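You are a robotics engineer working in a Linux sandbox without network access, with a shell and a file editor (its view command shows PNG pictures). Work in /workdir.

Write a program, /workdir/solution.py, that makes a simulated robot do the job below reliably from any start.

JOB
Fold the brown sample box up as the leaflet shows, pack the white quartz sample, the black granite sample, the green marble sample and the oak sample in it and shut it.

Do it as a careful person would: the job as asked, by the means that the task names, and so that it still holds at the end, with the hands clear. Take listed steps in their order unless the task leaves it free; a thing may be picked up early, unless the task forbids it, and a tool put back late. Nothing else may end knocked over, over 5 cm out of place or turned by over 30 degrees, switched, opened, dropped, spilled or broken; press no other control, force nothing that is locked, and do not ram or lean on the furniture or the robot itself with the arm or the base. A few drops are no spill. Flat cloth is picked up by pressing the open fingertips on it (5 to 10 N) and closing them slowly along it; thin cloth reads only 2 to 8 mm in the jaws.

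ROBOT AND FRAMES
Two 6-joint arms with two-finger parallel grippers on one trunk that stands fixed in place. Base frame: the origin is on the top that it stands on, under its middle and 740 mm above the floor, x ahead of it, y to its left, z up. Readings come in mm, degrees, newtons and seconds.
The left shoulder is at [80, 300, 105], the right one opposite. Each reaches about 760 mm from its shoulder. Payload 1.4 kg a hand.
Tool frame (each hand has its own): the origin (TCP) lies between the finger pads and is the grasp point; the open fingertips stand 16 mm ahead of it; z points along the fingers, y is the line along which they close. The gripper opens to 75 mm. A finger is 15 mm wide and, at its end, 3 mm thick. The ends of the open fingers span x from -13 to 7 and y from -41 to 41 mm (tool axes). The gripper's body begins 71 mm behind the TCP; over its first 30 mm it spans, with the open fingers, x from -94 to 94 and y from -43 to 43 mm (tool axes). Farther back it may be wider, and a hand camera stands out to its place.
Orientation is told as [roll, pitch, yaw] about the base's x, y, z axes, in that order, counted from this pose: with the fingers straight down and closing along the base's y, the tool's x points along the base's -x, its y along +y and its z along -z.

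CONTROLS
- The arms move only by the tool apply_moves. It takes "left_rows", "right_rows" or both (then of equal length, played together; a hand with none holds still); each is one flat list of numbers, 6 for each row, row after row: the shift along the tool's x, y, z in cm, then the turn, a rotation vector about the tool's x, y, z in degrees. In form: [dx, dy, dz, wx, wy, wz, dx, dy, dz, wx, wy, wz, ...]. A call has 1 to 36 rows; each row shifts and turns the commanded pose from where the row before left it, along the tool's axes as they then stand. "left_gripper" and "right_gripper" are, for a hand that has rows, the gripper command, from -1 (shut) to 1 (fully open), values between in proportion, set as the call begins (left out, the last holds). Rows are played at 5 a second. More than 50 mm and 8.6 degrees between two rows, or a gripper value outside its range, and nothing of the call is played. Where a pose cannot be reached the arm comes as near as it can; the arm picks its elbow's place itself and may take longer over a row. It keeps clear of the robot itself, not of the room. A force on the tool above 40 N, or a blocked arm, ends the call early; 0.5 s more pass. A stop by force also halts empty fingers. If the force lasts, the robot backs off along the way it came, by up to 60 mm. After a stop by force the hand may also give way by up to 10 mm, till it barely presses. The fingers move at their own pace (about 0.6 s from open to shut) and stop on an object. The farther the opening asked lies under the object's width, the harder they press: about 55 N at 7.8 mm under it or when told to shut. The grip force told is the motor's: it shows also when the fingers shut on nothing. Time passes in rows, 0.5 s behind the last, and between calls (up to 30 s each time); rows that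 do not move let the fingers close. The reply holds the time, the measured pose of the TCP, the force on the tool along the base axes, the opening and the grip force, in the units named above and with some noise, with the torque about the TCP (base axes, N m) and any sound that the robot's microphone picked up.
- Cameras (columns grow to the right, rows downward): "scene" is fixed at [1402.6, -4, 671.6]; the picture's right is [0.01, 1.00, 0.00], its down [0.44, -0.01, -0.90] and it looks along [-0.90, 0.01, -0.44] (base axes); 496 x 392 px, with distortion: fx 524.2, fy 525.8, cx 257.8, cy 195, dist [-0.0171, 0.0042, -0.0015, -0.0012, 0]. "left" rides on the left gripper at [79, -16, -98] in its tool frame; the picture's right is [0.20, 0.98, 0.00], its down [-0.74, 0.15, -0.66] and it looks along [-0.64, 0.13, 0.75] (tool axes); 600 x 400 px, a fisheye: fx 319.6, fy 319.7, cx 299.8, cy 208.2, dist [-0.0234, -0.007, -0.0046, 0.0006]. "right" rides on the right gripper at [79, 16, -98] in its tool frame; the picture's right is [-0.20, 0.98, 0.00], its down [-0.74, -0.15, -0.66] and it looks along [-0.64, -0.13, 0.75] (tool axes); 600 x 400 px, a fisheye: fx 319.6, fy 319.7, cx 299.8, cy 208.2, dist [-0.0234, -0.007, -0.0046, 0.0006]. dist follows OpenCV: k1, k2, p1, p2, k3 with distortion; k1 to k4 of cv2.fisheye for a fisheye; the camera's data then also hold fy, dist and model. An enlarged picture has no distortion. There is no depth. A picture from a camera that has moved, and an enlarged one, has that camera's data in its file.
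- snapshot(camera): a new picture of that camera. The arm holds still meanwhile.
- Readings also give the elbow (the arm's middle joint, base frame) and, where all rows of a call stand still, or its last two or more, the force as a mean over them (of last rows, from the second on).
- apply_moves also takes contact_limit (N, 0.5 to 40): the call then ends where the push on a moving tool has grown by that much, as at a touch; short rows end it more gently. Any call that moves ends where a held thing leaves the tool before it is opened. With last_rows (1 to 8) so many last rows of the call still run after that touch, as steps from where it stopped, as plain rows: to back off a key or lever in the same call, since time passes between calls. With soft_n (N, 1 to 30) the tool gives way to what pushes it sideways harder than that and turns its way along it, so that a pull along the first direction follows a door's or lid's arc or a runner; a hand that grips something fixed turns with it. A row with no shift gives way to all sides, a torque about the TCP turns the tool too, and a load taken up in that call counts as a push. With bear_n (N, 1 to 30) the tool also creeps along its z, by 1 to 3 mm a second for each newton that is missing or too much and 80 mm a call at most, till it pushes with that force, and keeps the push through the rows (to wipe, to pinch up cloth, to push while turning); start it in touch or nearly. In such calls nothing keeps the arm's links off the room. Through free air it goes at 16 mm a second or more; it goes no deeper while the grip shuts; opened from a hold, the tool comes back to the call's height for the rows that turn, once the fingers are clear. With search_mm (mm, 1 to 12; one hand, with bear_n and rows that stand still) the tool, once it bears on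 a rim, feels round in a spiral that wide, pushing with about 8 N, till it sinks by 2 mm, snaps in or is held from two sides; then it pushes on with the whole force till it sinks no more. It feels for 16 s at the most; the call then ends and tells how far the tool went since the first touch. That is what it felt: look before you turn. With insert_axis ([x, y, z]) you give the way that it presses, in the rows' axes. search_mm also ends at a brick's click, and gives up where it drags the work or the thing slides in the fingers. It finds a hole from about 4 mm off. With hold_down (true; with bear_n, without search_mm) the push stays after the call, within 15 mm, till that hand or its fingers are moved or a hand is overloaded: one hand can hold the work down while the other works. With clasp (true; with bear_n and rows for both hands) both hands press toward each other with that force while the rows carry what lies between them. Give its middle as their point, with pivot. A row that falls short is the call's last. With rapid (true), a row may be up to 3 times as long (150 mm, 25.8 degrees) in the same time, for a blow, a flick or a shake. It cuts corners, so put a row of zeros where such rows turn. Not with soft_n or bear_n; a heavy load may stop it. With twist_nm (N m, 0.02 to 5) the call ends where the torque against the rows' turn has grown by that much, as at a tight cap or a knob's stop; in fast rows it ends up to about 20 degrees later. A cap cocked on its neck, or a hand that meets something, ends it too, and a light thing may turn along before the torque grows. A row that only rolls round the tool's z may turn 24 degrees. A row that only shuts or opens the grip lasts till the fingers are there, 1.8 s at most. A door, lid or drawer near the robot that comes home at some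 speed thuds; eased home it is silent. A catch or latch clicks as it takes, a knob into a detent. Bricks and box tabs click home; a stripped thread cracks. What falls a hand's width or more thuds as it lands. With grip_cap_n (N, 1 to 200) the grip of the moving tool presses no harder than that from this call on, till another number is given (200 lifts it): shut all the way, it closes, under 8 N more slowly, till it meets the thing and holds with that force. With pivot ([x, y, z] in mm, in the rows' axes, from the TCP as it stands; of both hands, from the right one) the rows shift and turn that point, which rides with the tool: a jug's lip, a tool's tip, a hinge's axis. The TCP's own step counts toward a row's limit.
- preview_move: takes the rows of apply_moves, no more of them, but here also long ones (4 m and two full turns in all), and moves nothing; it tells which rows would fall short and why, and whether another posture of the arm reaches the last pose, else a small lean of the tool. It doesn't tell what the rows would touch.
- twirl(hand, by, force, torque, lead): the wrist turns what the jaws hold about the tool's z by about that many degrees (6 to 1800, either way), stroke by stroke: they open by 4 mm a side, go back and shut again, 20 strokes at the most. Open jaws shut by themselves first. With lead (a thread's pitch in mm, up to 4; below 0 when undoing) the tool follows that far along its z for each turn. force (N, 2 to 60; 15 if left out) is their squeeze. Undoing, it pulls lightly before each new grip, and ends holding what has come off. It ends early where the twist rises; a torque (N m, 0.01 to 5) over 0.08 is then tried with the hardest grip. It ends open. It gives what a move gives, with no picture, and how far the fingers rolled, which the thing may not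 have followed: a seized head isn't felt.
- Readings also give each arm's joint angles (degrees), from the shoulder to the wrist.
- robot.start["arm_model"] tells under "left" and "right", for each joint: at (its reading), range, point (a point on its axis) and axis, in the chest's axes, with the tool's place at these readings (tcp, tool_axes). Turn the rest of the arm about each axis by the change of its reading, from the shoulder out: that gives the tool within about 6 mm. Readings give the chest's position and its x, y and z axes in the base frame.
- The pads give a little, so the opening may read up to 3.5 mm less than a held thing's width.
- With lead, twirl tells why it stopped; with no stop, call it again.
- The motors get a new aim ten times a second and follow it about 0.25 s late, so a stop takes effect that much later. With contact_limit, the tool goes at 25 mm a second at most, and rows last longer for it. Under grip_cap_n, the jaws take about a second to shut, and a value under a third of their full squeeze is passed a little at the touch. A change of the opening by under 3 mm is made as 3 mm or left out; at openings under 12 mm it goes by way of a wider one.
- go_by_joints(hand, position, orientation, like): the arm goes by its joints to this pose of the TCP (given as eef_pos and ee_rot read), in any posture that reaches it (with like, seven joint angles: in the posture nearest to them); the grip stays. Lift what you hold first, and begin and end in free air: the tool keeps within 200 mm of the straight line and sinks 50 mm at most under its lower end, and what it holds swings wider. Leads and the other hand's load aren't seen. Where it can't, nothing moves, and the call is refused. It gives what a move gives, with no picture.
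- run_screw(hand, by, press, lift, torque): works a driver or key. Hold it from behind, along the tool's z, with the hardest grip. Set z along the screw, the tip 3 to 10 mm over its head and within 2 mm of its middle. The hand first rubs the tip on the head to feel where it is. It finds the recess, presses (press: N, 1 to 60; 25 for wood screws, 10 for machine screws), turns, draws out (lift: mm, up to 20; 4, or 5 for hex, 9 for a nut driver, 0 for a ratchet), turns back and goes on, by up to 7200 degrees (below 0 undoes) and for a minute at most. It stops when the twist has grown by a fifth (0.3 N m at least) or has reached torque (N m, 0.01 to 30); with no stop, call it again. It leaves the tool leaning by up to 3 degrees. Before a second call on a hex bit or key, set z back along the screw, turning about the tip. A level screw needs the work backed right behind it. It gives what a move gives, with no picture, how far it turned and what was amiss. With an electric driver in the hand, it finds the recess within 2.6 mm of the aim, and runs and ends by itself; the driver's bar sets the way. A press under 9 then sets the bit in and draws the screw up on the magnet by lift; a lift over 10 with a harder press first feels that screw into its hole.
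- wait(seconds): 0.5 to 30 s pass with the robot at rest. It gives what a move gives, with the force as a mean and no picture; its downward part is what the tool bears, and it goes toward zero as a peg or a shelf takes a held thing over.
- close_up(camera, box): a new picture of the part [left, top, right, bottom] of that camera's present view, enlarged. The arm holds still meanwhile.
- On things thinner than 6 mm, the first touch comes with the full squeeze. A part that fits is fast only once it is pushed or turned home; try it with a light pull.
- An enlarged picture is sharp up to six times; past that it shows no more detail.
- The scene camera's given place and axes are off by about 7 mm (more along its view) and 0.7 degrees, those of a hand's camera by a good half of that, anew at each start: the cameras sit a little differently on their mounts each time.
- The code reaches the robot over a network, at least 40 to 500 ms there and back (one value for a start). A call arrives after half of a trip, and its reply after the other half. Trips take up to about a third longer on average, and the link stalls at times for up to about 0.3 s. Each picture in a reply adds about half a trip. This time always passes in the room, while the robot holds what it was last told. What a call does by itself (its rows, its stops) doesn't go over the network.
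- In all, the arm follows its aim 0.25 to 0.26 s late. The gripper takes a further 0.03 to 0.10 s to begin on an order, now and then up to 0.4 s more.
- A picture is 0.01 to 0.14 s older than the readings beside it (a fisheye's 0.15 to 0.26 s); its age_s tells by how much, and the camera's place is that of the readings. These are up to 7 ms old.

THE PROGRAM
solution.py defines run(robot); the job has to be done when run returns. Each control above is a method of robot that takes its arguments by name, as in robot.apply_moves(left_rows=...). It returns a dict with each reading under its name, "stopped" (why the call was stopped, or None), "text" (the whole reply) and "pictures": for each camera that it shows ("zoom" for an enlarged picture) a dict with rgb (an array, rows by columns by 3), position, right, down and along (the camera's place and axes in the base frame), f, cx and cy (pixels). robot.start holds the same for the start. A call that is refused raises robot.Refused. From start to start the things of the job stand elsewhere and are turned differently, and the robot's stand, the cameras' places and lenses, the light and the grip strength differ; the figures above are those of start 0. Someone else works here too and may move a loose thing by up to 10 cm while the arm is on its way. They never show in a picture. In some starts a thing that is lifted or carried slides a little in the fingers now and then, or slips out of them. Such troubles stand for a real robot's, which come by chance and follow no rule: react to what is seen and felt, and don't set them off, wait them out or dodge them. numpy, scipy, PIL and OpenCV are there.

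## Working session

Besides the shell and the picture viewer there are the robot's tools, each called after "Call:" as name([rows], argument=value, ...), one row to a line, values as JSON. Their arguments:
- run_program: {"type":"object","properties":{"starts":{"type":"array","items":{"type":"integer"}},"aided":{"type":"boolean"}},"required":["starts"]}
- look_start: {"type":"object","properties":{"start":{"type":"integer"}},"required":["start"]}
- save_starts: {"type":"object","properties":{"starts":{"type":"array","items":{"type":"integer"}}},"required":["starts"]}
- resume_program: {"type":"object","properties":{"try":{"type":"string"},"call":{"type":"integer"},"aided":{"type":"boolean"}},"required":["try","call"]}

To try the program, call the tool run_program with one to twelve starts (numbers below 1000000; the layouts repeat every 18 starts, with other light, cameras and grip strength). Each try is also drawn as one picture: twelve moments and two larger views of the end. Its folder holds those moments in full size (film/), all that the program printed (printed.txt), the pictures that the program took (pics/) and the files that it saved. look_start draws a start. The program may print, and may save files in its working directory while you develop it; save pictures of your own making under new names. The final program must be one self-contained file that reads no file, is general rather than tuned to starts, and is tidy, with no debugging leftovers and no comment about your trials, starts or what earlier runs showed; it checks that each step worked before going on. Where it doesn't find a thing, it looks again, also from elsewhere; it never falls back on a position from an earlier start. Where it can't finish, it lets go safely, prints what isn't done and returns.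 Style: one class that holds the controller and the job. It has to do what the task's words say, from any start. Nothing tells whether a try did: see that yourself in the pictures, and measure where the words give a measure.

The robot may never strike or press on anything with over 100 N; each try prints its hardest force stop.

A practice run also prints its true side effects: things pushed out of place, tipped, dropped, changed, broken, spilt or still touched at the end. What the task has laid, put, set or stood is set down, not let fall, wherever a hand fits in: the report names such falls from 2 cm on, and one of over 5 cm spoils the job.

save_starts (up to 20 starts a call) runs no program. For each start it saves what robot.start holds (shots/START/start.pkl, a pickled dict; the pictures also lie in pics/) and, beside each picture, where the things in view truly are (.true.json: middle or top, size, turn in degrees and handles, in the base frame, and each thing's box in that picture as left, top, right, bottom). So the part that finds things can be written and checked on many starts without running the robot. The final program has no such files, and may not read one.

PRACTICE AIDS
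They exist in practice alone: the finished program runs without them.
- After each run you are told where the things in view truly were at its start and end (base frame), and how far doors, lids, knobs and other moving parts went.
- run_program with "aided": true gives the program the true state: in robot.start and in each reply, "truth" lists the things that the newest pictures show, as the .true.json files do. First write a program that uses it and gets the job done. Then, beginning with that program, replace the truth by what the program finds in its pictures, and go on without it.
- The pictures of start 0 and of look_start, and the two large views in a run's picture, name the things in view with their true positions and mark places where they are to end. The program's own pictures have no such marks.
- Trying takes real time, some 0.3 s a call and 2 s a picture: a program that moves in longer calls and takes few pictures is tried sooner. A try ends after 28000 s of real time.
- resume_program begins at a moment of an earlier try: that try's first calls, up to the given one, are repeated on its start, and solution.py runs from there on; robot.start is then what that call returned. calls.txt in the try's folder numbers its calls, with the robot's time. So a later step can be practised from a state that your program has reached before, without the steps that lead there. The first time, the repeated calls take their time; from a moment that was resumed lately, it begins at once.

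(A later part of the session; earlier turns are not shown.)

```bash
cd /workdir; wc -l src/*; cat src/a_geometry.py src/b_box.py
```

```text
   209 src/a_geometry.py
   289 src/b_box.py
   190 src/c_pictures.py
   113 src/d_motion.py
   334 src/e_see.py
   228 src/f_plan.py
   317 src/g_fold.py
   224 src/h_job.py
  1904 total
"""Folds a flat mailer box as its leaflet shows, packs four samples in it and shuts it.

Lengths are in mm, angles in degrees, forces in N. Points are in the base frame unless they are said
to be in the box's frame: origin in the middle of its floor, X to its right, Y toward its lid.
"""
import re
from collections import Counter, namedtuple
from contextlib import suppress
from functools import partial, reduce
from itertools import product

import cv2
import numpy as np
from scipy import ndimage, optimize
from scipy.spatial.transform import Rotation

# ------------------------------------------------------------------------------------ geometry

EX, EY, UP = np.eye(3)
ZERO = np.zeros(3)
DOWN = np.diag([-1., 1., -1.])


def cos_sin(degrees):
    return np.cos(np.radians(degrees)), np.sin(np.radians(degrees))


def wrap(degrees):
    return (degrees + 180) % 360 - 180


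def length(vectors):
    return np.sqrt(dot(vectors, vectors))


def dot(a, b):
    return np.einsum('...i,...i', a, b)


def toward(azimuth):
    c, s = cos_sin(azimuth)
    return np.stack([c, s, 0 * c], -1)


def azimuth_of(vector):
    return np.degrees(np.arctan2(vector[..., 1], vector[..., 0]))


def turn_by(vectors):
    if np.ndim(vectors) == 1:
        return cv2.Rodrigues(np.radians(vectors))[0]
    return Rotation.from_rotvec(np.radians(vectors).reshape(-1, 3)).as_matrix().reshape(*vectors.shape, 3)


def turn_of(axes):
    return np.degrees(Rotation.from_matrix(axes).as_rotvec())


def tool(heading, lean=0., lean_to=0.):
    """Axes of a hand that points down, its camera behind `heading`, its wrist leant toward `lean_to`."""
    return turn_by(lean * toward(lean_to + 90)) @ turn_by(heading * UP) @ DOWN


def fingers(along, edge):
    """Axes of a hand whose fingers point `along`, with their straight edge toward `edge`."""
    x = edge - along * (edge @ along)
    x = x / length(x)
    return np.stack([x, np.cross(along, x), along], 1)


# ------------------------------------------------------------------------------------ the arms

HANDS = ('left', 'right')
OTHER = {'left': 'right', 'right': 'left'}
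SIDE = {'left': 1, 'right': -1}
FOOT = {hand: np.array([60., 300. * SIDE[hand], 105.]) for hand in HANDS}
LOW = np.array([-148., -88., 2., -88., -88., -118.])
HIGH = np.array([148., 118., 175., 88., 88., 118.])
STIFFNESS = np.array([80., 80., 80., 10., 10., 10.])          # N m / rad
UPPER_ARM, FOREARM, FOREARM_BEND, WRIST_LINK = 264., 252.24, 13.76, 74.
FULL_GRIP = 200.
TIP = np.array([-3., 0., 16.])                                # the fingertips' middle, from the TCP
WRIST_TO_TIP = np.array([44., 0., 166.3]) + TIP


def links(hand, joints):
    """Origins [..., 5, 3] and axes [..., 5, 3, 3] of foot, upper arm, forearm, wrist and fingertips."""
    swing, q2, q3, q4, q5, q6 = np.moveaxis(joints, -1, 0)
    out, side = toward(swing), toward(swing + 90)

    def pitched(angle):
        c, s = cos_sin(angle[..., None])
        return np.stack([c * out - s * UP, side, s * out + c * UP], -1)

    foot, upper, fore, wrist = map(pitched, (0 * q2, q2, q2 + q3 - FOREARM_BEND, q2 + q3 + q4))
    (c5, s5), (c6, s6) = cos_sin(q5[..., None]), cos_sin(q6[..., None])
    across = c5 * side - s5 * wrist[..., 2]
    tip = np.stack([c6 * wrist[..., 0] + s6 * across, c6 * across - s6 * wrist[..., 0],
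                    c5 * wrist[..., 2] + s5 * side], -1)
    steps = [FOOT[hand] + 0 * out, 20 * out, UPPER_ARM * upper[..., 2],
             FOREARM * fore[..., 2] + WRIST_LINK * wrist[..., 2], tip @ WRIST_TO_TIP]
    return np.cumsum(np.stack(steps, -2), -2), np.stack([foot, upper, fore, wrist, tip], -3)


def forward(hand, joints):
    origins, axes = links(hand, joints)
    return origins[..., 4, :], axes[..., 4, :, :]


def inverse(hand, tip, axes):
    """Joint angles for a pose of the fingertips; not a number where it lies beyond the arm's length."""
    wrist = tip - axes @ WRIST_TO_TIP - FOOT[hand]
    swing = azimuth_of(wrist)
    out, side, x, z = toward(swing), toward(swing + 90), axes[..., 0], axes[..., 2]
    pitch = np.degrees(np.arctan2(dot(z, out), z[..., 2]))
    pitch = (pitch + 45) % 360 - 45
    c, s = cos_sin(pitch)
    far, high = dot(wrist, out) - WRIST_LINK * s - 20, wrist[..., 2] - WRIST_LINK * c
    cosine = (far ** 2 + high ** 2 - UPPER_ARM ** 2 - FOREARM ** 2) / (2 * UPPER_ARM * FOREARM)
    bend = np.arccos(np.where(abs(cosine) <= 1, cosine, np.nan))
    q2 = np.degrees(np.arctan2(far, high) - np.arctan2(FOREARM * np.sin(bend), UPPER_ARM + FOREARM * np.cos(bend)))
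    q3 = np.degrees(bend) + FOREARM_BEND
    level = c[..., None] * out - s[..., None] * UP
    q5 = np.degrees(np.arcsin(np.clip(dot(z, side), -1, 1)))
    q6 = np.degrees(np.arctan2(dot(np.cross(level, x), z), dot(level, x)))
    return np.stack([swing, q2, q3, pitch - q2 - q3, q5, q6], -1)


def joints_for(hand, aim):
    """Joint angles for aims. Where its wrist would bend too far, a hand leans toward its foot: more so high up."""
    joints = inverse(hand, aim.tip, aim.axes)
    lean = np.clip(1.3 * np.nan_to_num(joints[..., 3] - 82), 0, np.interp(aim.tip[..., 2], [45, 75], [2, 15]))
    return inverse(hand, aim.tip, turn_by(lean[..., None] * toward(joints[..., 0] - 90)) @ aim.axes)


def spare(joints):
    """How far the joints are from their limits."""
    return np.nan_to_num(np.minimum(joints - LOW, HIGH - joints), nan=-99.).min(-1)


def levers(hand, joints):
    """Joint torques (N m) for each newton of push at the fingertips, and for each N m of twist."""
    origins, axes = links(hand, joints)
    points = origins[..., [0, 1, 2, 3, 3, 3], :]
    points[..., 3, :] -= WRIST_LINK * axes[..., 3, :, 2]
    side = axes[..., 0, :, 1]
    about = np.stack([axes[..., 0, :, 2], side, side, side, -axes[..., 3, :, 0], axes[..., 4, :, 2]], -2)
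    return np.cross(about, origins[..., 4:, :] - points) / 1000, about


def bent(hand, joints, push, twist):
    """The joint angles to ask for, so that the soft arm stands at `joints` while it pushes and twists."""
    per_push, per_twist = levers(hand, joints)
    return joints + np.degrees((dot(per_push, push[..., None, :]) + dot(per_twist, twist[..., None, :])) / STIFFNESS)


# An arm's bulk as balls: link, middle in that link's axes, radius. The fingers' balls come last.
BULK = np.array(
    [(0, 0, 0, z, 56) for z in (-65, 0)]
    + [(1, 0, 0, z, 42) for z in (60, 115, 170, 220, 264)]
    + [(2, -55 + 55 * t, 0, 25 + 227 * t, 37) for t in np.linspace(0, .85, 6)]
    + [(3, 0, 0, -74, 48)] + [(3, x, 0, 0, 42) for x in (-65, -25, 15)]
    + [(4, -41, 0, -145, 33)] + [(4, x, y, -102, 24) for x in (-72, -41, -10) for y in (-22, 22)]
    + [(4, 40, -8, -110, 17), (4, 82, -16, -116, 19)]
    + [(4, x, y * (r - 5), z, r) for x, z, r in ((0, -6, 6), (0, -28, 9), (0, -56, 12), (-25, -30, 9), (-52, -58, 12))
       for y in (-1, 1)], float)
RADII = BULK[:, 4]
FIRST_FOREARM, FIRST_WRIST, FIRST_HAND, FIRST_FINGER = 7, 13, 17, len(BULK) - 10
TABLE_WEIGHT = np.where(np.arange(len(BULK)) < FIRST_FINGER, 1, 3)      # fingers have to come close to the table
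TABLE_GRACE = np.where(BULK[:, 3] == -6, 99, 0)
POLE_RADIUS, POLE_FOOT_RADIUS, POLE_FOOT_HEIGHT = 28., 50., 95.


def hand_balls(hand, tip, axes, jaws):
    """Middles [..., ball, 3] of the balls that make up a hand."""
    local = BULK[FIRST_HAND:, 1:4] * [1, SIDE[hand], 1]
    apart = np.sign(local * EY) * (np.arange(FIRST_HAND, len(BULK)) >= FIRST_FINGER)[:, None] / 2
    return tip[..., None, :] + (local + apart * np.asarray(jaws)[..., None, None]) @ np.swapaxes(axes, -1, -2)


def balls(hand, joints, jaws):
    """Middles [..., ball, 3] of the balls that make up an arm."""
    origins, axes = links(hand, np.nan_to_num(joints))
    parts = [origins[..., link, None, :] + BULK[BULK[:, 0] == link, 1:4] @ np.swapaxes(axes[..., link, :, :], -1, -2)
             for link in range(4)]
    return np.concatenate(parts + [hand_balls(hand, origins[..., 4, :], axes[..., 4, :, :], jaws)], -2)


def gap_between(a, radii_a, b, radii_b):
    """The least gap between two sets of balls."""
    square = dot(a, a)[..., :, None] + dot(b, b)[..., None, :] - 2 * a @ np.swapaxes(b, -1, -2)
    return (np.sqrt(np.maximum(square, 0)) - radii_a[:, None] - radii_b).min((-1, -2))


def gap_between_arms(a, b):
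    return gap_between(a[..., FIRST_FOREARM:, :], RADII[FIRST_FOREARM:], b[..., FIRST_FOREARM:, :], RADII[FIRST_FOREARM:])


def gap_to_robot(middles):
    """An arm's least gap to the camera pole and to its own foot and upper arm."""
    rest, radii = middles[..., 2:, :], RADII[2:]
    out = length(rest[..., :2])
    pole = np.minimum(out - POLE_RADIUS, np.maximum(out - POLE_FOOT_RADIUS, rest[..., 2] - POLE_FOOT_HEIGHT)) - radii
    own = gap_between(middles[..., FIRST_HAND:, :], RADII[FIRST_HAND:], middles[..., :FIRST_FOREARM, :], RADII[:FIRST_FOREARM])
    return np.minimum(pole.min(-1), own - 12)


def gap_to_table(middles):
    return ((middles[..., 2] - RADII) * TABLE_WEIGHT + TABLE_GRACE)[..., 2:].min(-1)


# ------------------------------------------------------------------------------------ the box

CARD = 3.
HALF, WALL = 76.5, 48.                  # the floor's half width between creases; the walls' height
EAR_CREASE, TOP_CREASE, INNER_CREASE = 73.2, -124.5, -131.2
LID_CREASE, FLAP_CREASE, WING_CREASE = 124.5, 267.7, 71.8
FRONT_END, TAB_END, FLAP_END = -175.5, -178.7, 307.
NAME, END = {-1: 'left', 1: 'right'}, {-1: 'front', 1: 'back'}
FRONT = -90
Panel = namedtuple('Panel', 'parent crease outward outline')


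def mirrored(half):
    return half + [(-x, y) for x, y in reversed(half)]


def flat_panels():
    """Each panel of the flat blank: what it hangs on, a point of that crease, its way outward, its outline."""
    panels = {
        'floor': Panel(None, None, None, mirrored([(HALF, -HALF), (HALF, HALF)])),
        'front wall': Panel('floor', (0, -HALF), -EY, mirrored([(75.5, TOP_CREASE), (75.5, -HALF)])),
        'wall top': Panel('front wall', (0, TOP_CREASE), -EY, mirrored([(72.5, INNER_CREASE), (72.5, TOP_CREASE)])),
        'inner wall': Panel('wall top', (0, INNER_CREASE), -EY, mirrored([
            (26, FRONT_END), (26, TAB_END), (58, TAB_END), (58, FRONT_END), (71.7, FRONT_END), (71.7, INNER_CREASE)])),
        'back wall': Panel('floor', (0, HALF), EY, mirrored([(75.5, HALF), (75.5, LID_CREASE)])),
        'lid': Panel('back wall', (0, LID_CREASE), EY, mirrored([(WING_CREASE, LID_CREASE), (WING_CREASE, FLAP_CREASE)])),
        'lid flap': Panel('lid', (0, FLAP_CREASE), EY, mirrored([(66, FLAP_CREASE), (55, FLAP_END)]))}
    for sign, name in NAME.items():
        def outline(*points):
            return [(sign * x, y) for x, y in points[::sign]]

        side = f'{name} side'
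        panels[side] = Panel('floor', (sign * HALF, 0), sign * EX, outline(
            (HALF, -EAR_CREASE), (124.3, -EAR_CREASE), (124.3, EAR_CREASE), (HALF, EAR_CREASE)))
        panels[f'{name} front ear'] = Panel(side, (0, -EAR_CREASE), -EY, outline(
            (78.5, -131.7), (111, -131.7), (122.4, -113), (122.4, -EAR_CREASE), (78.5, -EAR_CREASE)))
        panels[f'{name} back ear'] = Panel(side, (0, EAR_CREASE), EY, outline(
            (78.5, EAR_CREASE), (122.4, EAR_CREASE), (122.4, 110), (113, 129.3), (78.5, 129.3)))
        panels[f'{name} lid wing'] = Panel('lid', (sign * WING_CREASE, 0), sign * EX, outline(
            (WING_CREASE, 131.5), (84, 134), (101, 152), (111, 176), (111, 245), (WING_CREASE, 259)))
    return panels


PANELS = flat_panels()
CREASES = [name for name in PANELS if name != 'floor']
POINT_OWNERS = [name for name, panel in PANELS.items() for _ in range(2 * len(panel.outline) + 1)]
LOCKED = {'front wall': 90, 'wall top': 85, 'inner wall': 95,
          **{f'{name} {part}': 89 for name in NAME.values() for part in ('side', 'front ear')}}


def hangs_on(name, creases):
    return name in creases or name != 'floor' and hangs_on(PANELS[name].parent, creases)


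def folded(angles):
    """For each panel the turn and the shift that take it from the flat blank to its place in the box's frame."""
    places = {'floor': (np.eye(3), ZERO)}
    for name in CREASES:
        panel = PANELS[name]
        point = np.array([*panel.crease, CARD / 2])
        turn = turn_by(angles[name] * np.array([panel.outward[1], -panel.outward[0], 0]))
        axes, shift = places[panel.parent]
        places[name] = axes @ turn, axes @ (point - turn @ point) + shift
    return places


def card_points(angles):
    """Points spread over the card: where they lie on the flat blank, and where they are in the box's frame."""
    flat, places = [], folded(angles)
    for name, panel in PANELS.items():
        corners = np.array([(x, y, CARD / 2) for x, y in panel.outline])
        flat.append(np.vstack([corners, (corners + np.roll(corners, 1, 0)) / 2, corners.mean(0)]))
    return np.vstack(flat), np.vstack([points @ places[name][0].T + places[name][1] for name, points in zip(PANELS, flat)])


def on_strip(wall, bend, along):
    """How far out and how high a point on the outside of the inner wall is, from the front wall's crease."""
    parts = np.array([(WALL, wall), (TOP_CREASE - INNER_CREASE, wall + min(bend, 90)), (along, wall + bend), (CARD / 2, wall + bend - 90)])
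    c, s = cos_sin(parts[:, 1])
    return parts[:, 0] @ c, parts[:, 0] @ s + CARD / 2


def on_lid(back, lid):
    """For these angles of the back wall and the lid: the middle of the lid's crease, and the ways along and into it."""
    c, s = cos_sin(back)
    origin = np.array([0, HALF + WALL * c, CARD / 2 + WALL * s])
    c, s = cos_sin(back + lid)
    return origin, np.array([0, c, s]), np.array([0, -s, c])


def gap_to_box(middles, radii, angles, names=PANELS):
    """The least gap between balls, given in the box's frame, and these panels."""
    places, gaps = folded(angles), []
    for name in names:
        axes, shift = places[name]
        outline = np.array(PANELS[name].outline)
        flat = (middles - shift) @ axes
        beyond = flat - np.clip(flat, [*outline.min(0), 0], [*outline.max(0), CARD])
        gaps.append((length(beyond) - radii).min(-1))
    return np.min(gaps, 0)


# A pose of the fingertips, with the force and the torque (N m) that they exert and the opening of the jaws.
Aim = namedtuple('Aim', 'tip axes jaws push twist', defaults=[0., ZERO, ZERO])


def raised(aim, by):
    return Aim(aim.tip + by * UP, aim.axes, aim.jaws)


def drawn_back(aim, by):
    return Aim(aim.tip - by * aim.axes[:, 2], aim.axes, aim.jaws)


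def by_finger(point, axes, jaws, finger, push=ZERO):
    """The aim that puts the pad of one finger (1 or -1 along the tool's y) on a point."""
    lever = axes[:, 1] * finger * jaws / 2
    return Aim(point - lever, axes, jaws, push, np.cross(lever, push) / 1000)


def across(point, outward, flip):
    """Makes aims for jaws that close across a crease, by the place of one finger's pad (1: the outer finger)."""
    azimuth = azimuth_of(outward)

    def aim(far, high, jaws, lean=0., push=(0, 0), finger=1):
        return by_finger(point + far * outward + high * UP, tool(azimuth + 90 * flip, lean, azimuth), jaws,
                         -flip * finger, push[0] * outward + push[1] * UP)
    return aim


def swept(at, radius, angle, lean, along, lift):
    """The aim of a pad on the edge of a strip at this angle, that pushes along the strip and lifts it."""
    c, s = cos_sin(angle)
    return at(radius * c + 1.5 * s, (radius + 2) * s * (1 - .1 * s ** 2), 40, lean, (-along * c - lift * s, lift * c - along * s))


def on_wall(wall, way, lean, jaws=0., tilt=0.):
    """The grip on the wall that lies toward the azimuth `wall`, with the box tipped back by `tilt`."""
    turn, hinge, along = turn_by(-tilt * EX), HALF * EY, wall + 90 * way
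    tip = toward(wall) * (HALF + jaws / 4 if wall != FRONT else HALF - CARD) + 15 * toward(along) + 22 * UP
    return Aim(hinge + turn @ (tip - hinge), turn @ tool(along + 180, lean, along), jaws)


def behind_lid(heading, back, lid, far=105., off=2., push=ZERO):
    """The aim of a finger on the lid's outside."""
    origin, along, inward = on_lid(back, lid)
    return Aim(origin + far * along - off * inward, tool(heading, np.interp(back + lid, [100, 160], [36, 25]), 90), 0., push)


def stacked(aims):
    return Aim(*(np.array(field, float) for field in zip(*aims)))


def picked(aims, index):
    return Aim(*(field[index] for field in aims))


def carried(aim, axes, origin):
    """Aims that are given in a frame, told in the frame outside."""
    def turned(vectors):
        return dot(axes, vectors[..., None, :])

    return Aim(turned(aim.tip) + origin, axes @ aim.axes, aim.jaws, turned(aim.push), turned(aim.twist))


def frame_of(place):
    """Axes and origin of a thing that stands at (x, y, yaw), or of a stack of them."""
    place = np.asarray(place, float)
    x = toward(place[..., 2])
    return np.stack([x, toward(place[..., 2] + 90), UP + 0 * x], -1), place * [1, 1, 0]


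def shift_to(place, start):
    shift = np.asarray(place) - start
    shift[..., 2] = wrap(shift[..., 2])
    return shift


def apart(places, place):
    """How far the box's walls have to go between places."""
    return length(shift_to(places, place) * [1, 1, 2.])


def bulk(hand, aim):
    """How far an aim is from the joints' limits, and the arm's balls, as it stands and as it is asked to."""
    joints = joints_for(hand, aim)
    asked = bent(hand, np.nan_to_num(joints), aim.push, aim.twist)
    return np.minimum(spare(joints), spare(asked)), balls(hand, joints, aim.jaws), balls(hand, asked, aim.jaws)


def clear_of_box(aims, angles):
    """The least gap between the box and either hand at these aims, leaving out the very fingertips."""
    kept = BULK[FIRST_HAND:, 3] != -6
    return np.min([gap_to_box(hand_balls(hand, aims.tip, aims.axes, aims.jaws)[..., kept, :], RADII[FIRST_HAND:][kept], angles)
                   for hand in HANDS], 0)


def presses(points, force, angles, high=2.):
    """Ways [way, aim] for a hand to hold the card down at one of these points."""
    aims = [Aim(np.array([*point, high]), tool(heading, lean, to), 0., -force * UP) for point in points
            for heading in range(0, 360, 45) for lean in (12, 26, 38) for to in range(0, 360, 45)]
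    ways = stacked([stacked([raised(aim, 92 - high * .9), raised(aim, 8), raised(aim, -2), aim]) for aim in aims])
    return picked(ways, clear_of_box(ways, angles)[:, -1] > 4)


def lid_way(heading, angles, last):
    """The aims of a finger that gets behind the lid, raises the back wall by it and bends the lid over to this angle."""
    back, lid = angles['back wall'], min(angles['lid'], last - 10)
    approach = ((185, 5), (160, 22), (135, 14)) if back + lid < 40 else ((135, 45), (130, 28), (125, 14))
    return ([behind_lid(heading, back, lid, far, off) for far, off in approach]
            + [behind_lid(heading, back + t * (90 - back), lid, 130 - 12 * t, 10 - 8 * t) for t in np.linspace(.2, 1, 5)]
            + [behind_lid(heading, 90, angle, push=-UP * angle / 70) for angle in np.linspace(lid, last, 7)[1:]])


def lid_lifts(angles):
    """Ways [way, aim] to hold the lid ajar."""
    return stacked([stacked(lid_way(heading, angles, 70)) for heading in (0, 180)])


def bearing(hold, push):
    """A hold that also bears against the other hand's push, as far as its own pressure lets it."""
    return hold._replace(push=hold.push + push * [1, 1, 0] * hold.push[..., 2:] / 25)


def drawn_in(hand, outward):
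    """A hand held high and near its foot, swung outward by this angle."""
    azimuth = SIDE[hand] * outward
    return Aim(FOOT[hand] * [1, 1, 0] + 235 * toward(azimuth) + 235 * UP, tool(azimuth, 24, azimuth + 180), 75.)


REST = {hand: drawn_in(hand, 25) for hand in HANDS}

# ------------------------------------------------------------------------------------ the samples

SAMPLE, SAMPLE_HEIGHT, TRAY_FLOOR, GRIP_HEIGHT = 45., 20., 4., 6.
SLOTS = {'white quartz': (-30, 32), 'black granite': (30, 32), 'green marble': (-30, -26), 'oak': (30, -26)}
PICK_LEANS = (-12, 0, 12, 24)

# ------------------------------------------------------------------------------------ the table

LEAST, FAIR, ENOUGH, AMPLE = 3., 9., 14., 40.                 # room to make do with, to stay for, to plan with, of no more use
CELL = 10.
CELLS = np.stack(np.meshgrid(np.arange(-300, 901, CELL), np.arange(-800, 801, CELL), 0., indexing='ij'), -1)[:, :, 0]
LOW_THINGS, TALL_THINGS = 30., 280.                           # how high they are taken to be
MOUNTS = np.array([(0, 0, POLE_FOOT_RADIUS)] + [(60, side * y, radius) for side in (1, -1) for y, radius in ((225, 45), (300, 56), (375, 45))])
PLACES = np.stack(np.meshgrid(np.arange(140, 501, 20.), np.arange(-300, 301, 20.), np.arange(-180, 180, 10.), indexing='ij'), -1)


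def distances_to(cells):
    """For each cell of the table's map, how far it is from the marked cells; below zero within them."""
    if not cells.any():
        return np.full(cells.shape, 999.)
    return CELL * (ndimage.distance_transform_edt(~cells) - ndimage.distance_transform_edt(cells) + cells - .5)


def largest_patch(cells):
    """The largest group of marked cells, with its gaps and bays filled."""
    labels, patch = ndimage.label(ndimage.binary_closing(cells, np.ones((3, 3)), 2))[0], np.zeros(cells.shape, np.uint8)
    if labels.any():
        corners = np.argwhere(labels.T == 1 + np.bincount(labels.ravel())[1:].argmax())
        cv2.fillConvexPoly(patch, cv2.convexHull(corners.astype(np.int32)), 1)
    return patch > 0


def looked_up(field, points):
    index = ((points[..., :2] - CELLS[0, 0, :2]) / CELL + .5).astype(int)
    return field[index[..., 0].clip(0, field.shape[0] - 1), index[..., 1].clip(0, field.shape[1] - 1)]


# A step of the job: the manoeuvre, its styles for each hand, the ways to hold the box for it (from the box's angles),
# and the angles that it should leave, each with the least that will do, or None where that is not measured.
Step = namedtuple('Step', 'words script styles holds result sample', defaults=[None])
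MOST_TRIES = 5
Plan = namedtuple('Plan', 'step angles aims holds')
Choice = namedtuple('Choice', 'room hand style aims hold')


def is_done(step, angles):
    return all(angles[name] >= least for name, (_, least) in step.result.items() if least is not None)


def either_hand(*choices):
    return dict.fromkeys(HANDS, list(product(*choices)))


def after(angles, step):
    return {**angles, **{name: angle for name, (angle, _) in step.result.items()}}
```

```bash
cd /workdir; cat src/d_motion.py
```

```text
class BoxPacker:
    """The controller and the job. A step that fails raises RuntimeError."""

    def __init__(self, robot):
        self.robot = robot
        self.reading = robot.start
        self.offset = {camera: np.zeros(6) for camera in ERRORS}
        self.mount = {hand: ZERO for hand in HANDS}
        self.place, self.angles = np.array([-999., 0, 0]), dict.fromkeys(CREASES, 0.)
        self.doubts = np.diag(FIRST_DOUBTS ** 2)
        self.locked, self.samples, self.packed, self.carrying = False, {}, [], None
        self.lenses, self.tray = {}, np.zeros(CELLS.shape[:2], bool)
        self.to_thing = self.to_tall = self.to_void = np.full(CELLS.shape[:2], 999.)
        self.worker, self.holding, self.level, self.rehearsal = None, None, 0., None
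        self.sent = {hand: self.read(hand) for hand in HANDS}
        self.aim = {hand: Aim(*self.sent[hand], 75.) for hand in HANDS}
        self.heard, self.squeeze, self.tries = '', FULL_GRIP, Counter()

    # -------------------------------------------------------------------------------- moving

    def call(self, control, **arguments):
        reply = getattr(self.robot, control)(**arguments)
        if 'left_eef_pos' in reply:
            self.reading = reply
        self.heard += ''.join(line for line in reply['text'].split('\n') if line.startswith('heard'))
        return reply

    def read(self, hand):
        """The fingertips' pose as the motors tell it."""
        axes = Rotation.from_euler('xyz', self.reading[f'{hand}_ee_rot'], degrees=True).as_matrix() @ DOWN
        return np.array(self.reading[f'{hand}_eef_pos'], float) + axes @ TIP, axes

    def joints(self, hand):
        return inverse(hand, *self.read(hand)) + self.offset[hand]

    def pose(self, hand):
        return forward(hand, self.joints(hand))

    def jaws(self, hand):
        return self.reading[f'{hand}_opening']

    def felt(self, hand):
        """The force that the fingertips exert, from how far the soft joints trail their command."""
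        joints = inverse(hand, *self.read(hand))
        torque = STIFFNESS * np.radians(inverse(hand, *self.sent[hand]) - joints)
        weight = np.array([1, 1, 1, 4, 4, 4.])
        return np.linalg.lstsq(levers(hand, joints)[0] * weight[:, None], torque * weight, rcond=None)[0]

    def resync(self, hand):
        """In free air: gives the arm a known command, from which the rows count on."""
        tip, axes = self.read(hand)
        tip = tip + 10 * UP
        with suppress(self.robot.Refused):
            self.call('go_by_joints', hand=hand, position=(tip - axes @ TIP).tolist(),
                      orientation=Rotation.from_matrix(axes @ DOWN).as_euler('xyz', degrees=True).tolist())
            self.sent[hand] = tip, axes
        self.aim[hand] = Aim(*self.pose(hand), self.aim[hand].jaws)

    def move(self, ways, mm=30., still=0):
        """Takes the hands through their lists of aims together, by at most `mm` a row."""
        steps = {hand: [] for hand in ways}
        for index in range(max(map(len, ways.values()))):
            legs = {hand: (self.aim[hand], way[min(index, len(way) - 1)]) for hand, way in ways.items()}
            turns = {hand: turn_of(a.axes.T @ b.axes) for hand, (a, b) in legs.items()}
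            count = int(np.ceil(max(max(length(b.tip - a.tip) / mm, length(turns[hand]) / 8, length(b.push - a.push) / 3.5, .5)
                                    for hand, (a, b) in legs.items())))
            for hand, (a, b) in legs.items():
                steps[hand] += [Aim(a.tip + t * (b.tip - a.tip), a.axes @ turn_by(t * turns[hand]), b.jaws,
                                    a.push + t * (b.push - a.push), a.twist + t * (b.twist - a.twist))
                                for t in np.arange(1, count + 1) / count]
                self.aim[hand] = b
        poses = {}
        for hand, aims in steps.items():
            aims = stacked(aims + aims[-1:] * still)
            joints = joints_for(hand, aims)
            if spare(joints).min() < -8:
                self.aim.update({hand: Aim(*self.pose(hand), self.jaws(hand)) for hand in ways})
                raise RuntimeError(f'the {hand} hand does not reach')
            asked = bent(hand, joints, aims.push, aims.twist) - self.offset[hand]
            poses[hand] = list(zip(*forward(hand, np.clip(asked, LOW + 1, HIGH - 1))))
        self.play(poses)

    def play(self, poses):
        """Sends poses as rows. The jaws get the opening of the hands' last aims."""
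        index, count = 0, len(next(iter(poses.values())))
        while index < count:
            rows, reached = {hand: [] for hand in poses}, []
            while index < count and len(reached) < 36:
                shifts, turns = {}, {}
                for hand in poses:
                    (tip, axes), (next_tip, next_axes) = self.sent[hand], poses[hand][index]
                    shifts[hand] = (next_tip - next_axes @ TIP - tip + axes @ TIP) @ axes
                    turns[hand] = turn_of(axes.T @ next_axes)
                parts = 1 + int(max(max(length(shifts[hand]) / 49, length(turns[hand]) / 8.5) for hand in poses))
                for hand in poses:
                    tip, axes = self.sent[hand]
                    rows[hand] += [*(shifts[hand] / parts / 10), *(turns[hand] / parts)]
                    next_axes = axes @ turn_by(turns[hand] / parts)
                    self.sent[hand] = tip + axes @ shifts[hand] / parts + (next_axes - axes) @ TIP, next_axes
                reached.append(index)
                index += parts == 1
            reply = self.call('apply_moves', grip_cap_n=self.squeeze,
                              **{f'{hand}_rows': np.round(rows[hand], 4).tolist() for hand in poses},
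                              **{f'{hand}_gripper': float(np.clip(self.aim[hand].jaws / 37.5 - 1, -1, 1)) for hand in poses})
            trouble = reply['stopped'] or 'short by' in reply['text'] and 'a move fell short'
            if trouble:
                self.sent = {hand: self.read(hand) for hand in HANDS}
                if 'left the tool' not in trouble or self.carrying:
                    self.aim = {hand: Aim(*self.pose(hand), self.aim[hand].jaws) for hand in HANDS}
                    raise RuntimeError(trouble)
                index = reached[int(re.search(r'row (\d+)|$', trouble).group(1) or len(reached)) - 1]
```

```bash
cd /workdir; cat src/f_plan.py
```

```text
    # -------------------------------------------------------------------------------- finding room

    def in_room(self, aim):
        return carried(aim, *frame_of(self.place))

    def in_box(self, aim):
        axes, origin = frame_of(self.place)
        return carried(aim, axes.T, -origin @ axes)

    def gap_to_things(self, middles):
        """An arm's least gap to the robot and to what stands on the table, but for the box."""
        tips = middles[..., FIRST_FINGER:FIRST_FINGER + 2, :]
        gaps = [gap_to_robot(middles), gap_to_table(middles), np.where(tips[..., 2] < 16, looked_up(self.to_void, tips), 999).min(-1)]
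        for field, height in ((self.to_thing, LOW_THINGS), (self.to_tall, TALL_THINGS)):
            aside, above = looked_up(field, middles[..., 2:, :]), middles[..., 2:, 2] - height
            gaps.append((np.hypot(aside.clip(0), above.clip(0)) + np.maximum(aside, above).clip(max=0) - RADII[2:]).min(-1))
        return np.min(gaps, 0)

    def gap_to_all(self, middles):
        axes, origin = frame_of(self.place)
        return np.minimum(self.gap_to_things(middles), gap_to_box((middles[..., 2:, :] - origin) @ axes, RADII[2:], self.angles))

    def gap_round_box(self, places, angles, creases=()):
        """The box's least gap, at each of these places, to things and to the table's edge; and that to the robot's
        mounts of the card that stands up or hangs on these creases."""
        flat, points = card_points(angles)
        axes, origin = frame_of(places)
        placed = origin[:, None] + points @ np.swapaxes(axes, 1, 2)
        borne = length(flat[:, :2] - [0, 10]) < 120
        high = placed[:, (points[:, 2] > 5) | [hangs_on(name, creases) for name in POINT_OWNERS], None, :2]
        return np.min([np.where(points[:, 2] < LOW_THINGS + 20, looked_up(self.to_thing, placed), looked_up(self.to_tall, placed)).min(1),
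                       looked_up(self.to_void, placed[:, borne]).min(1),
                       (length(high - MOUNTS[:, :2]) - MOUNTS[:, 2]).min((1, 2), initial=999)], 0)

    def ways_to(self, hand, goal):
        """Joint paths [way, step, joint] from a hand's aim to a goal, what each costs, and the arm's balls."""
        first, last, rest = (joints_for(hand, aim) for aim in (self.aim[hand], goal, REST[hand]))
        middle, swing = (first + last) / 2, np.arange(6) == 0
        paths, costs = [], []
        for via, rise in product((middle, np.where(swing, first, last), np.where(swing, last, first), rest), (0, 7, 15, 26, 40)):
            lift = np.array([0, -rise, 0, 0, 0, 0])
            corners = np.array([first, first + lift, via + lift, last + lift, last])
            covered = np.r_[0, np.cumsum(length(np.diff(corners, axis=0)) + 1e-3)]
            paths.append(np.stack([np.interp(np.linspace(0, covered[-1], 121), covered, joint) for joint in corners.T], 1))
            costs.append(covered[-1] / 50)
        paths = np.array(paths)
        middles = balls(hand, paths[:, ::4], max(self.jaws(hand), goal.jaws))
        before_foot = dot(middles[:, :, FIRST_HAND - 1] - FOOT[hand], toward(paths[:, ::4, 0]))
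        gaps = np.minimum(self.gap_to_all(middles), before_foot - 20)
        tips = middles[:, :, FIRST_FINGER]
        wanted = np.min([gaps[:, end] + length(tips - tips[:, end]) / 5 for end in ([0], [-1])], 0).clip(max=22)
        return paths, np.array(costs) + (wanted - gaps).max(1).clip(0), middles

    def travel(self, goals):
        """Takes hands through free air to their aims, by the shortest of some ways that keep clear of everything.
        Tells whether there was one."""
        options, goals = {}, {hand: goal for hand, goal in goals.items() if length(goal.tip - self.aim[hand].tip) > .1}
        if not goals:
            return True
        for hand in HANDS:
            if hand in goals:
                options[hand] = self.ways_to(hand, goals[hand])
            else:
                options[hand] = None, np.zeros(1), bulk(hand, self.aim[hand])[2][None, None]
        (_, left_costs, left), (_, right_costs, right) = options.values()
        gaps = np.array([gap_between_arms(way, right) for way in left])
        wanted = np.minimum(gaps[0, 0, [0, -1]].min() - 1, 15)
        costs = left_costs[:, None] + right_costs + 4 * (wanted - gaps.min(-1)).clip(0)
        if not costs.min() < 45:
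            return False
        chosen = dict(zip(HANDS, np.unravel_index(costs.argmin(), costs.shape)))
        poses = {hand: forward(hand, options[hand][0][chosen[hand]]) for hand in goals}
        rows = np.max([np.maximum(length(np.diff(tips, axis=0)) / 42, length(turn_of(np.swapaxes(axes[1:], 1, 2) @ axes[:-1])) / 7)
                       for tips, axes in poses.values()], 0).cumsum()
        picks = np.searchsorted(rows, np.linspace(0, rows[-1], 2 + int(rows[-1]))[1:-1]).tolist() + [119]
        self.move({hand: [Aim(tips[k + 1], axes[k + 1], goals[hand].jaws) for k in picks[:-1]] + [goals[hand]]
                   for hand, (tips, axes) in poses.items()}, mm=50, still=2)
        return True

    def go_to(self, goals):
        """Takes hands to their aims. One that has none, and does not hold the box, goes to its rest."""
        rests = {hand: REST[hand]._replace(jaws=self.aim[hand].jaws) for hand in HANDS if not self.holding or hand == self.worker}
        if not self.travel({**rests, **goals}):
            for hand in 2 * list(rests):
                self.travel({hand: rests[hand]})
            if not self.travel(goals):
                raise RuntimeError('there is no free way for the hands')

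    def rehearse(self, step, angles):
        """The aims [style, aim] that a step's manoeuvre would go through, and the ways to hold the box for it."""
        present, self.angles, aims = self.angles, angles, {}
        for hand, styles in step.styles.items():
            ways = []
            for style in styles:
                self.rehearsal = []
                step.script(*style)
                ways.append(stacked(self.rehearsal))
            aims[hand] = stacked(ways)
        self.angles, self.rehearsal = present, None
        return Plan(step, angles, aims, step.holds and step.holds(angles))

    def room_of(self, hand, ways, place):
        """The room that a hand has along each of these ways in the box's frame, and its balls as asked for."""
        ways = carried(ways, *frame_of(place))
        room = 3 * spare(joints_for(hand, ways)).min(-1)
        near = np.flatnonzero(room > -15)
        reach, standing, asked = bulk(hand, picked(ways, near))
        room[near] = np.min([3 * reach, self.gap_to_things(standing), gap_to_robot(asked) + 5], 0).min(-1, initial=AMPLE)
        return room, dict(zip(near, np.stack([standing, asked], 1)))

    def choose(self, plan, place):
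        """The hand, the style and the hold that leave the most room for a step with the box at this place."""
        best = Choice(-15., None, None, None, None)
        for hand, aims in plan.aims.items():
            rooms, bulks = self.room_of(hand, aims, place)
            if plan.holds and rooms.max() > best.room:
                push = max(aims.push[0] * [1, 1, 0], key=length)
                holds = bearing(plan.holds, push)
                hold_rooms, hold_bulks = self.room_of(OTHER[hand], holds, place)
            for style in np.argsort(-rooms)[:3]:
                room, hold = rooms[style], None
                if plan.holds and room > best.room:
                    good = np.flatnonzero(hold_rooms > max(best.room, min(room, hold_rooms.max()) - 20))
                    if not len(good):
                        continue
                    held = np.array([hold_bulks[index][:, -1:] for index in good])
                    close = np.argsort(length(bulks[style][1, :, FIRST_HAND] - held[:, 1, 0, FIRST_HAND].mean(0)))[:12:2]
                    gaps = np.minimum(gap_between_arms(bulks[style][:, close], held).min((1, 2)), hold_rooms[good])
                    hold = good[gaps.argmax()]
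                    room = min(room, gaps.max(), gap_between_arms(bulks[style], hold_bulks[hold][:, -1:]).min())
                if room > best.room:
                    best = Choice(room, hand, plan.step.styles[hand][style], picked(aims, style), plan.holds and picked(plan.holds, hold))
        return best

    def room_for(self, plan, place):
        return min(self.choose(plan, place).room, self.gap_round_box(place[None], plan.angles, plan.step.result)[0])

    def reach_at(self, places, plan, moments=6):
        """A quick upper bound of the room that a step has at each of these places."""
        axes, origin = frame_of(places[:, None])
        best = np.full(len(places), -99.)
        for hand, aims in plan.aims.items():
            for style in range(len(aims.tip)):
                rooms = np.full(len(places), AMPLE)
                for moment in np.linspace(0, aims.tip.shape[1] - 1, moments).astype(int):
                    left = rooms > best.clip(0)
                    aim = carried(picked(aims, (style, moment)), axes[left, 0], origin[left, 0])
                    rooms[left] = np.minimum(rooms[left], 3 * spare(joints_for(hand, aim)))
                best = np.maximum(best, np.where(rooms > 0, rooms, -99))
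        return best

    def handles(self):
        """The walls by which the box can be taken."""
        return [FRONT] if self.locked else [90 - 90 * sign for sign, name in NAME.items() if self.angles[f'{name} side'] > 55]

    def moving_plan(self, goal):
        if self.handles():
            script, styles = self.carry, list(product(self.handles(), (1, -1), (0, 20, 35, 50) if self.locked else (0, 12, 25)))
        else:
            script, styles = self.drag, list(product((0, 170), range(0, 360, 45), (90, -90)))
        return self.rehearse(Step('move the box', partial(script, goal), dict.fromkeys(HANDS, styles), None, {}), self.angles)

    def slides_freely(self, goal):
        gaps = self.gap_round_box(self.place + shift_to(goal, self.place) * np.linspace(0, 1, 25)[:, None], self.angles)
        return gaps.min() > min(gaps[0] - 6, 0)

    def places_in_reach(self):
        """Where the box can be slid to, and how many steps of the grid each place is away. Flat card cannot be turned."""
        places = PLACES if self.handles() else PLACES[:, :, :1] * [1, 1, 0] + self.place[2] * UP
        listed = places.reshape(-1, 3)
        free = self.gap_round_box(listed, self.angles).reshape(places.shape[:3]) > 7
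        free[free] = self.reach_at(places[free], self.moving_plan(self.place), 1) > 15
        steps = np.where(free, apart(places, self.place) / 20, 999)
        seeds = [index for index in np.argsort(steps, None)[:60] if self.slides_freely(listed[index])]
        steps.flat[np.setdiff1d(np.arange(steps.size), seeds)] = 999
        stride = length(np.indices((3, 3, 3)).T - 1.)
        for _ in range(70):
            steps = np.where(free, ndimage.grey_erosion(np.pad(steps, [(0, 0), (0, 0), (1, 1)], 'wrap'), structure=-stride)[..., 1:-1], 999)
        return places[steps < 999], steps[steps < 999]

    def find_place(self, plans):
        """A place for the box that serves the first of these steps and as many of those after it as can be, and its merit."""
        (places, steps), bounds, shortlists = self.places_in_reach(), AMPLE, []
        for plan in plans:
            bounds = np.minimum(bounds, self.gap_round_box(places, plan.angles, plan.step.result))
            places, steps, bounds = places[bounds > 0], steps[bounds > 0], bounds[bounds > 0]
            bounds = np.minimum(bounds, self.reach_at(places, plan))
            places, steps, bounds = places[bounds > 0], steps[bounds > 0], bounds[bounds > 0]
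            if not len(places):
                break
            shortlists.append((places, bounds, 2 * len(shortlists) - steps / (8 if self.handles() else 1.5)))
        best, found = -99, None
        for count, (places, bounds, merits) in reversed(list(enumerate(shortlists, 1))):
            order, hopes = list(plans[:count]), bounds.clip(max=ENOUGH + 4) + merits
            for _ in range(150 if count > 1 else 400):
                hopes[bounds.clip(max=ENOUGH) + merits < best + .5] = -99
                index = hopes.argmax()
                if hopes[index] <= -99:
                    break
                room, least = min(bounds[index], ENOUGH), max(best - merits[index], LEAST)
                for turn, plan in enumerate(order):
                    room = min(room, self.choose(plan, places[index]).room)
                    if room <= least:
                        order.insert(0, order.pop(turn))
                        break
                else:
                    best, found = room + merits[index], places[index]
                hopes -= (ENOUGH - room) / 2 * np.exp(-(apart(places, places[index]) / 50) ** 2)
                hopes[index] = -99
        return found, best

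    def move_toward(self, goal):
        """A plan that slides the box to a goal, or as far along the way there as one grip allows."""
        (places, steps), way = self.places_in_reach(), [goal if self.handles() else np.r_[goal[:2], self.place[2]]]
        while len(places):
            gaps = apart(places, way[-1])
            before = np.where((gaps > 1) & (gaps < 36), steps + .99 * gaps / 20, 999)
            if before.min() >= steps[gaps < 1].min(initial=998) + .01:
                break
            way.append(places[before.argmin()])
        for least in (ENOUGH, LEAST):
            for stop in way:
                if apart(stop, self.place) > min(30, apart(way[0], self.place) - 1) and self.slides_freely(stop):
                    plan = self.moving_plan(stop)
                    if self.choose(plan, self.place).room >= least:
                        return plan
        raise RuntimeError('no hand can move the box')
```

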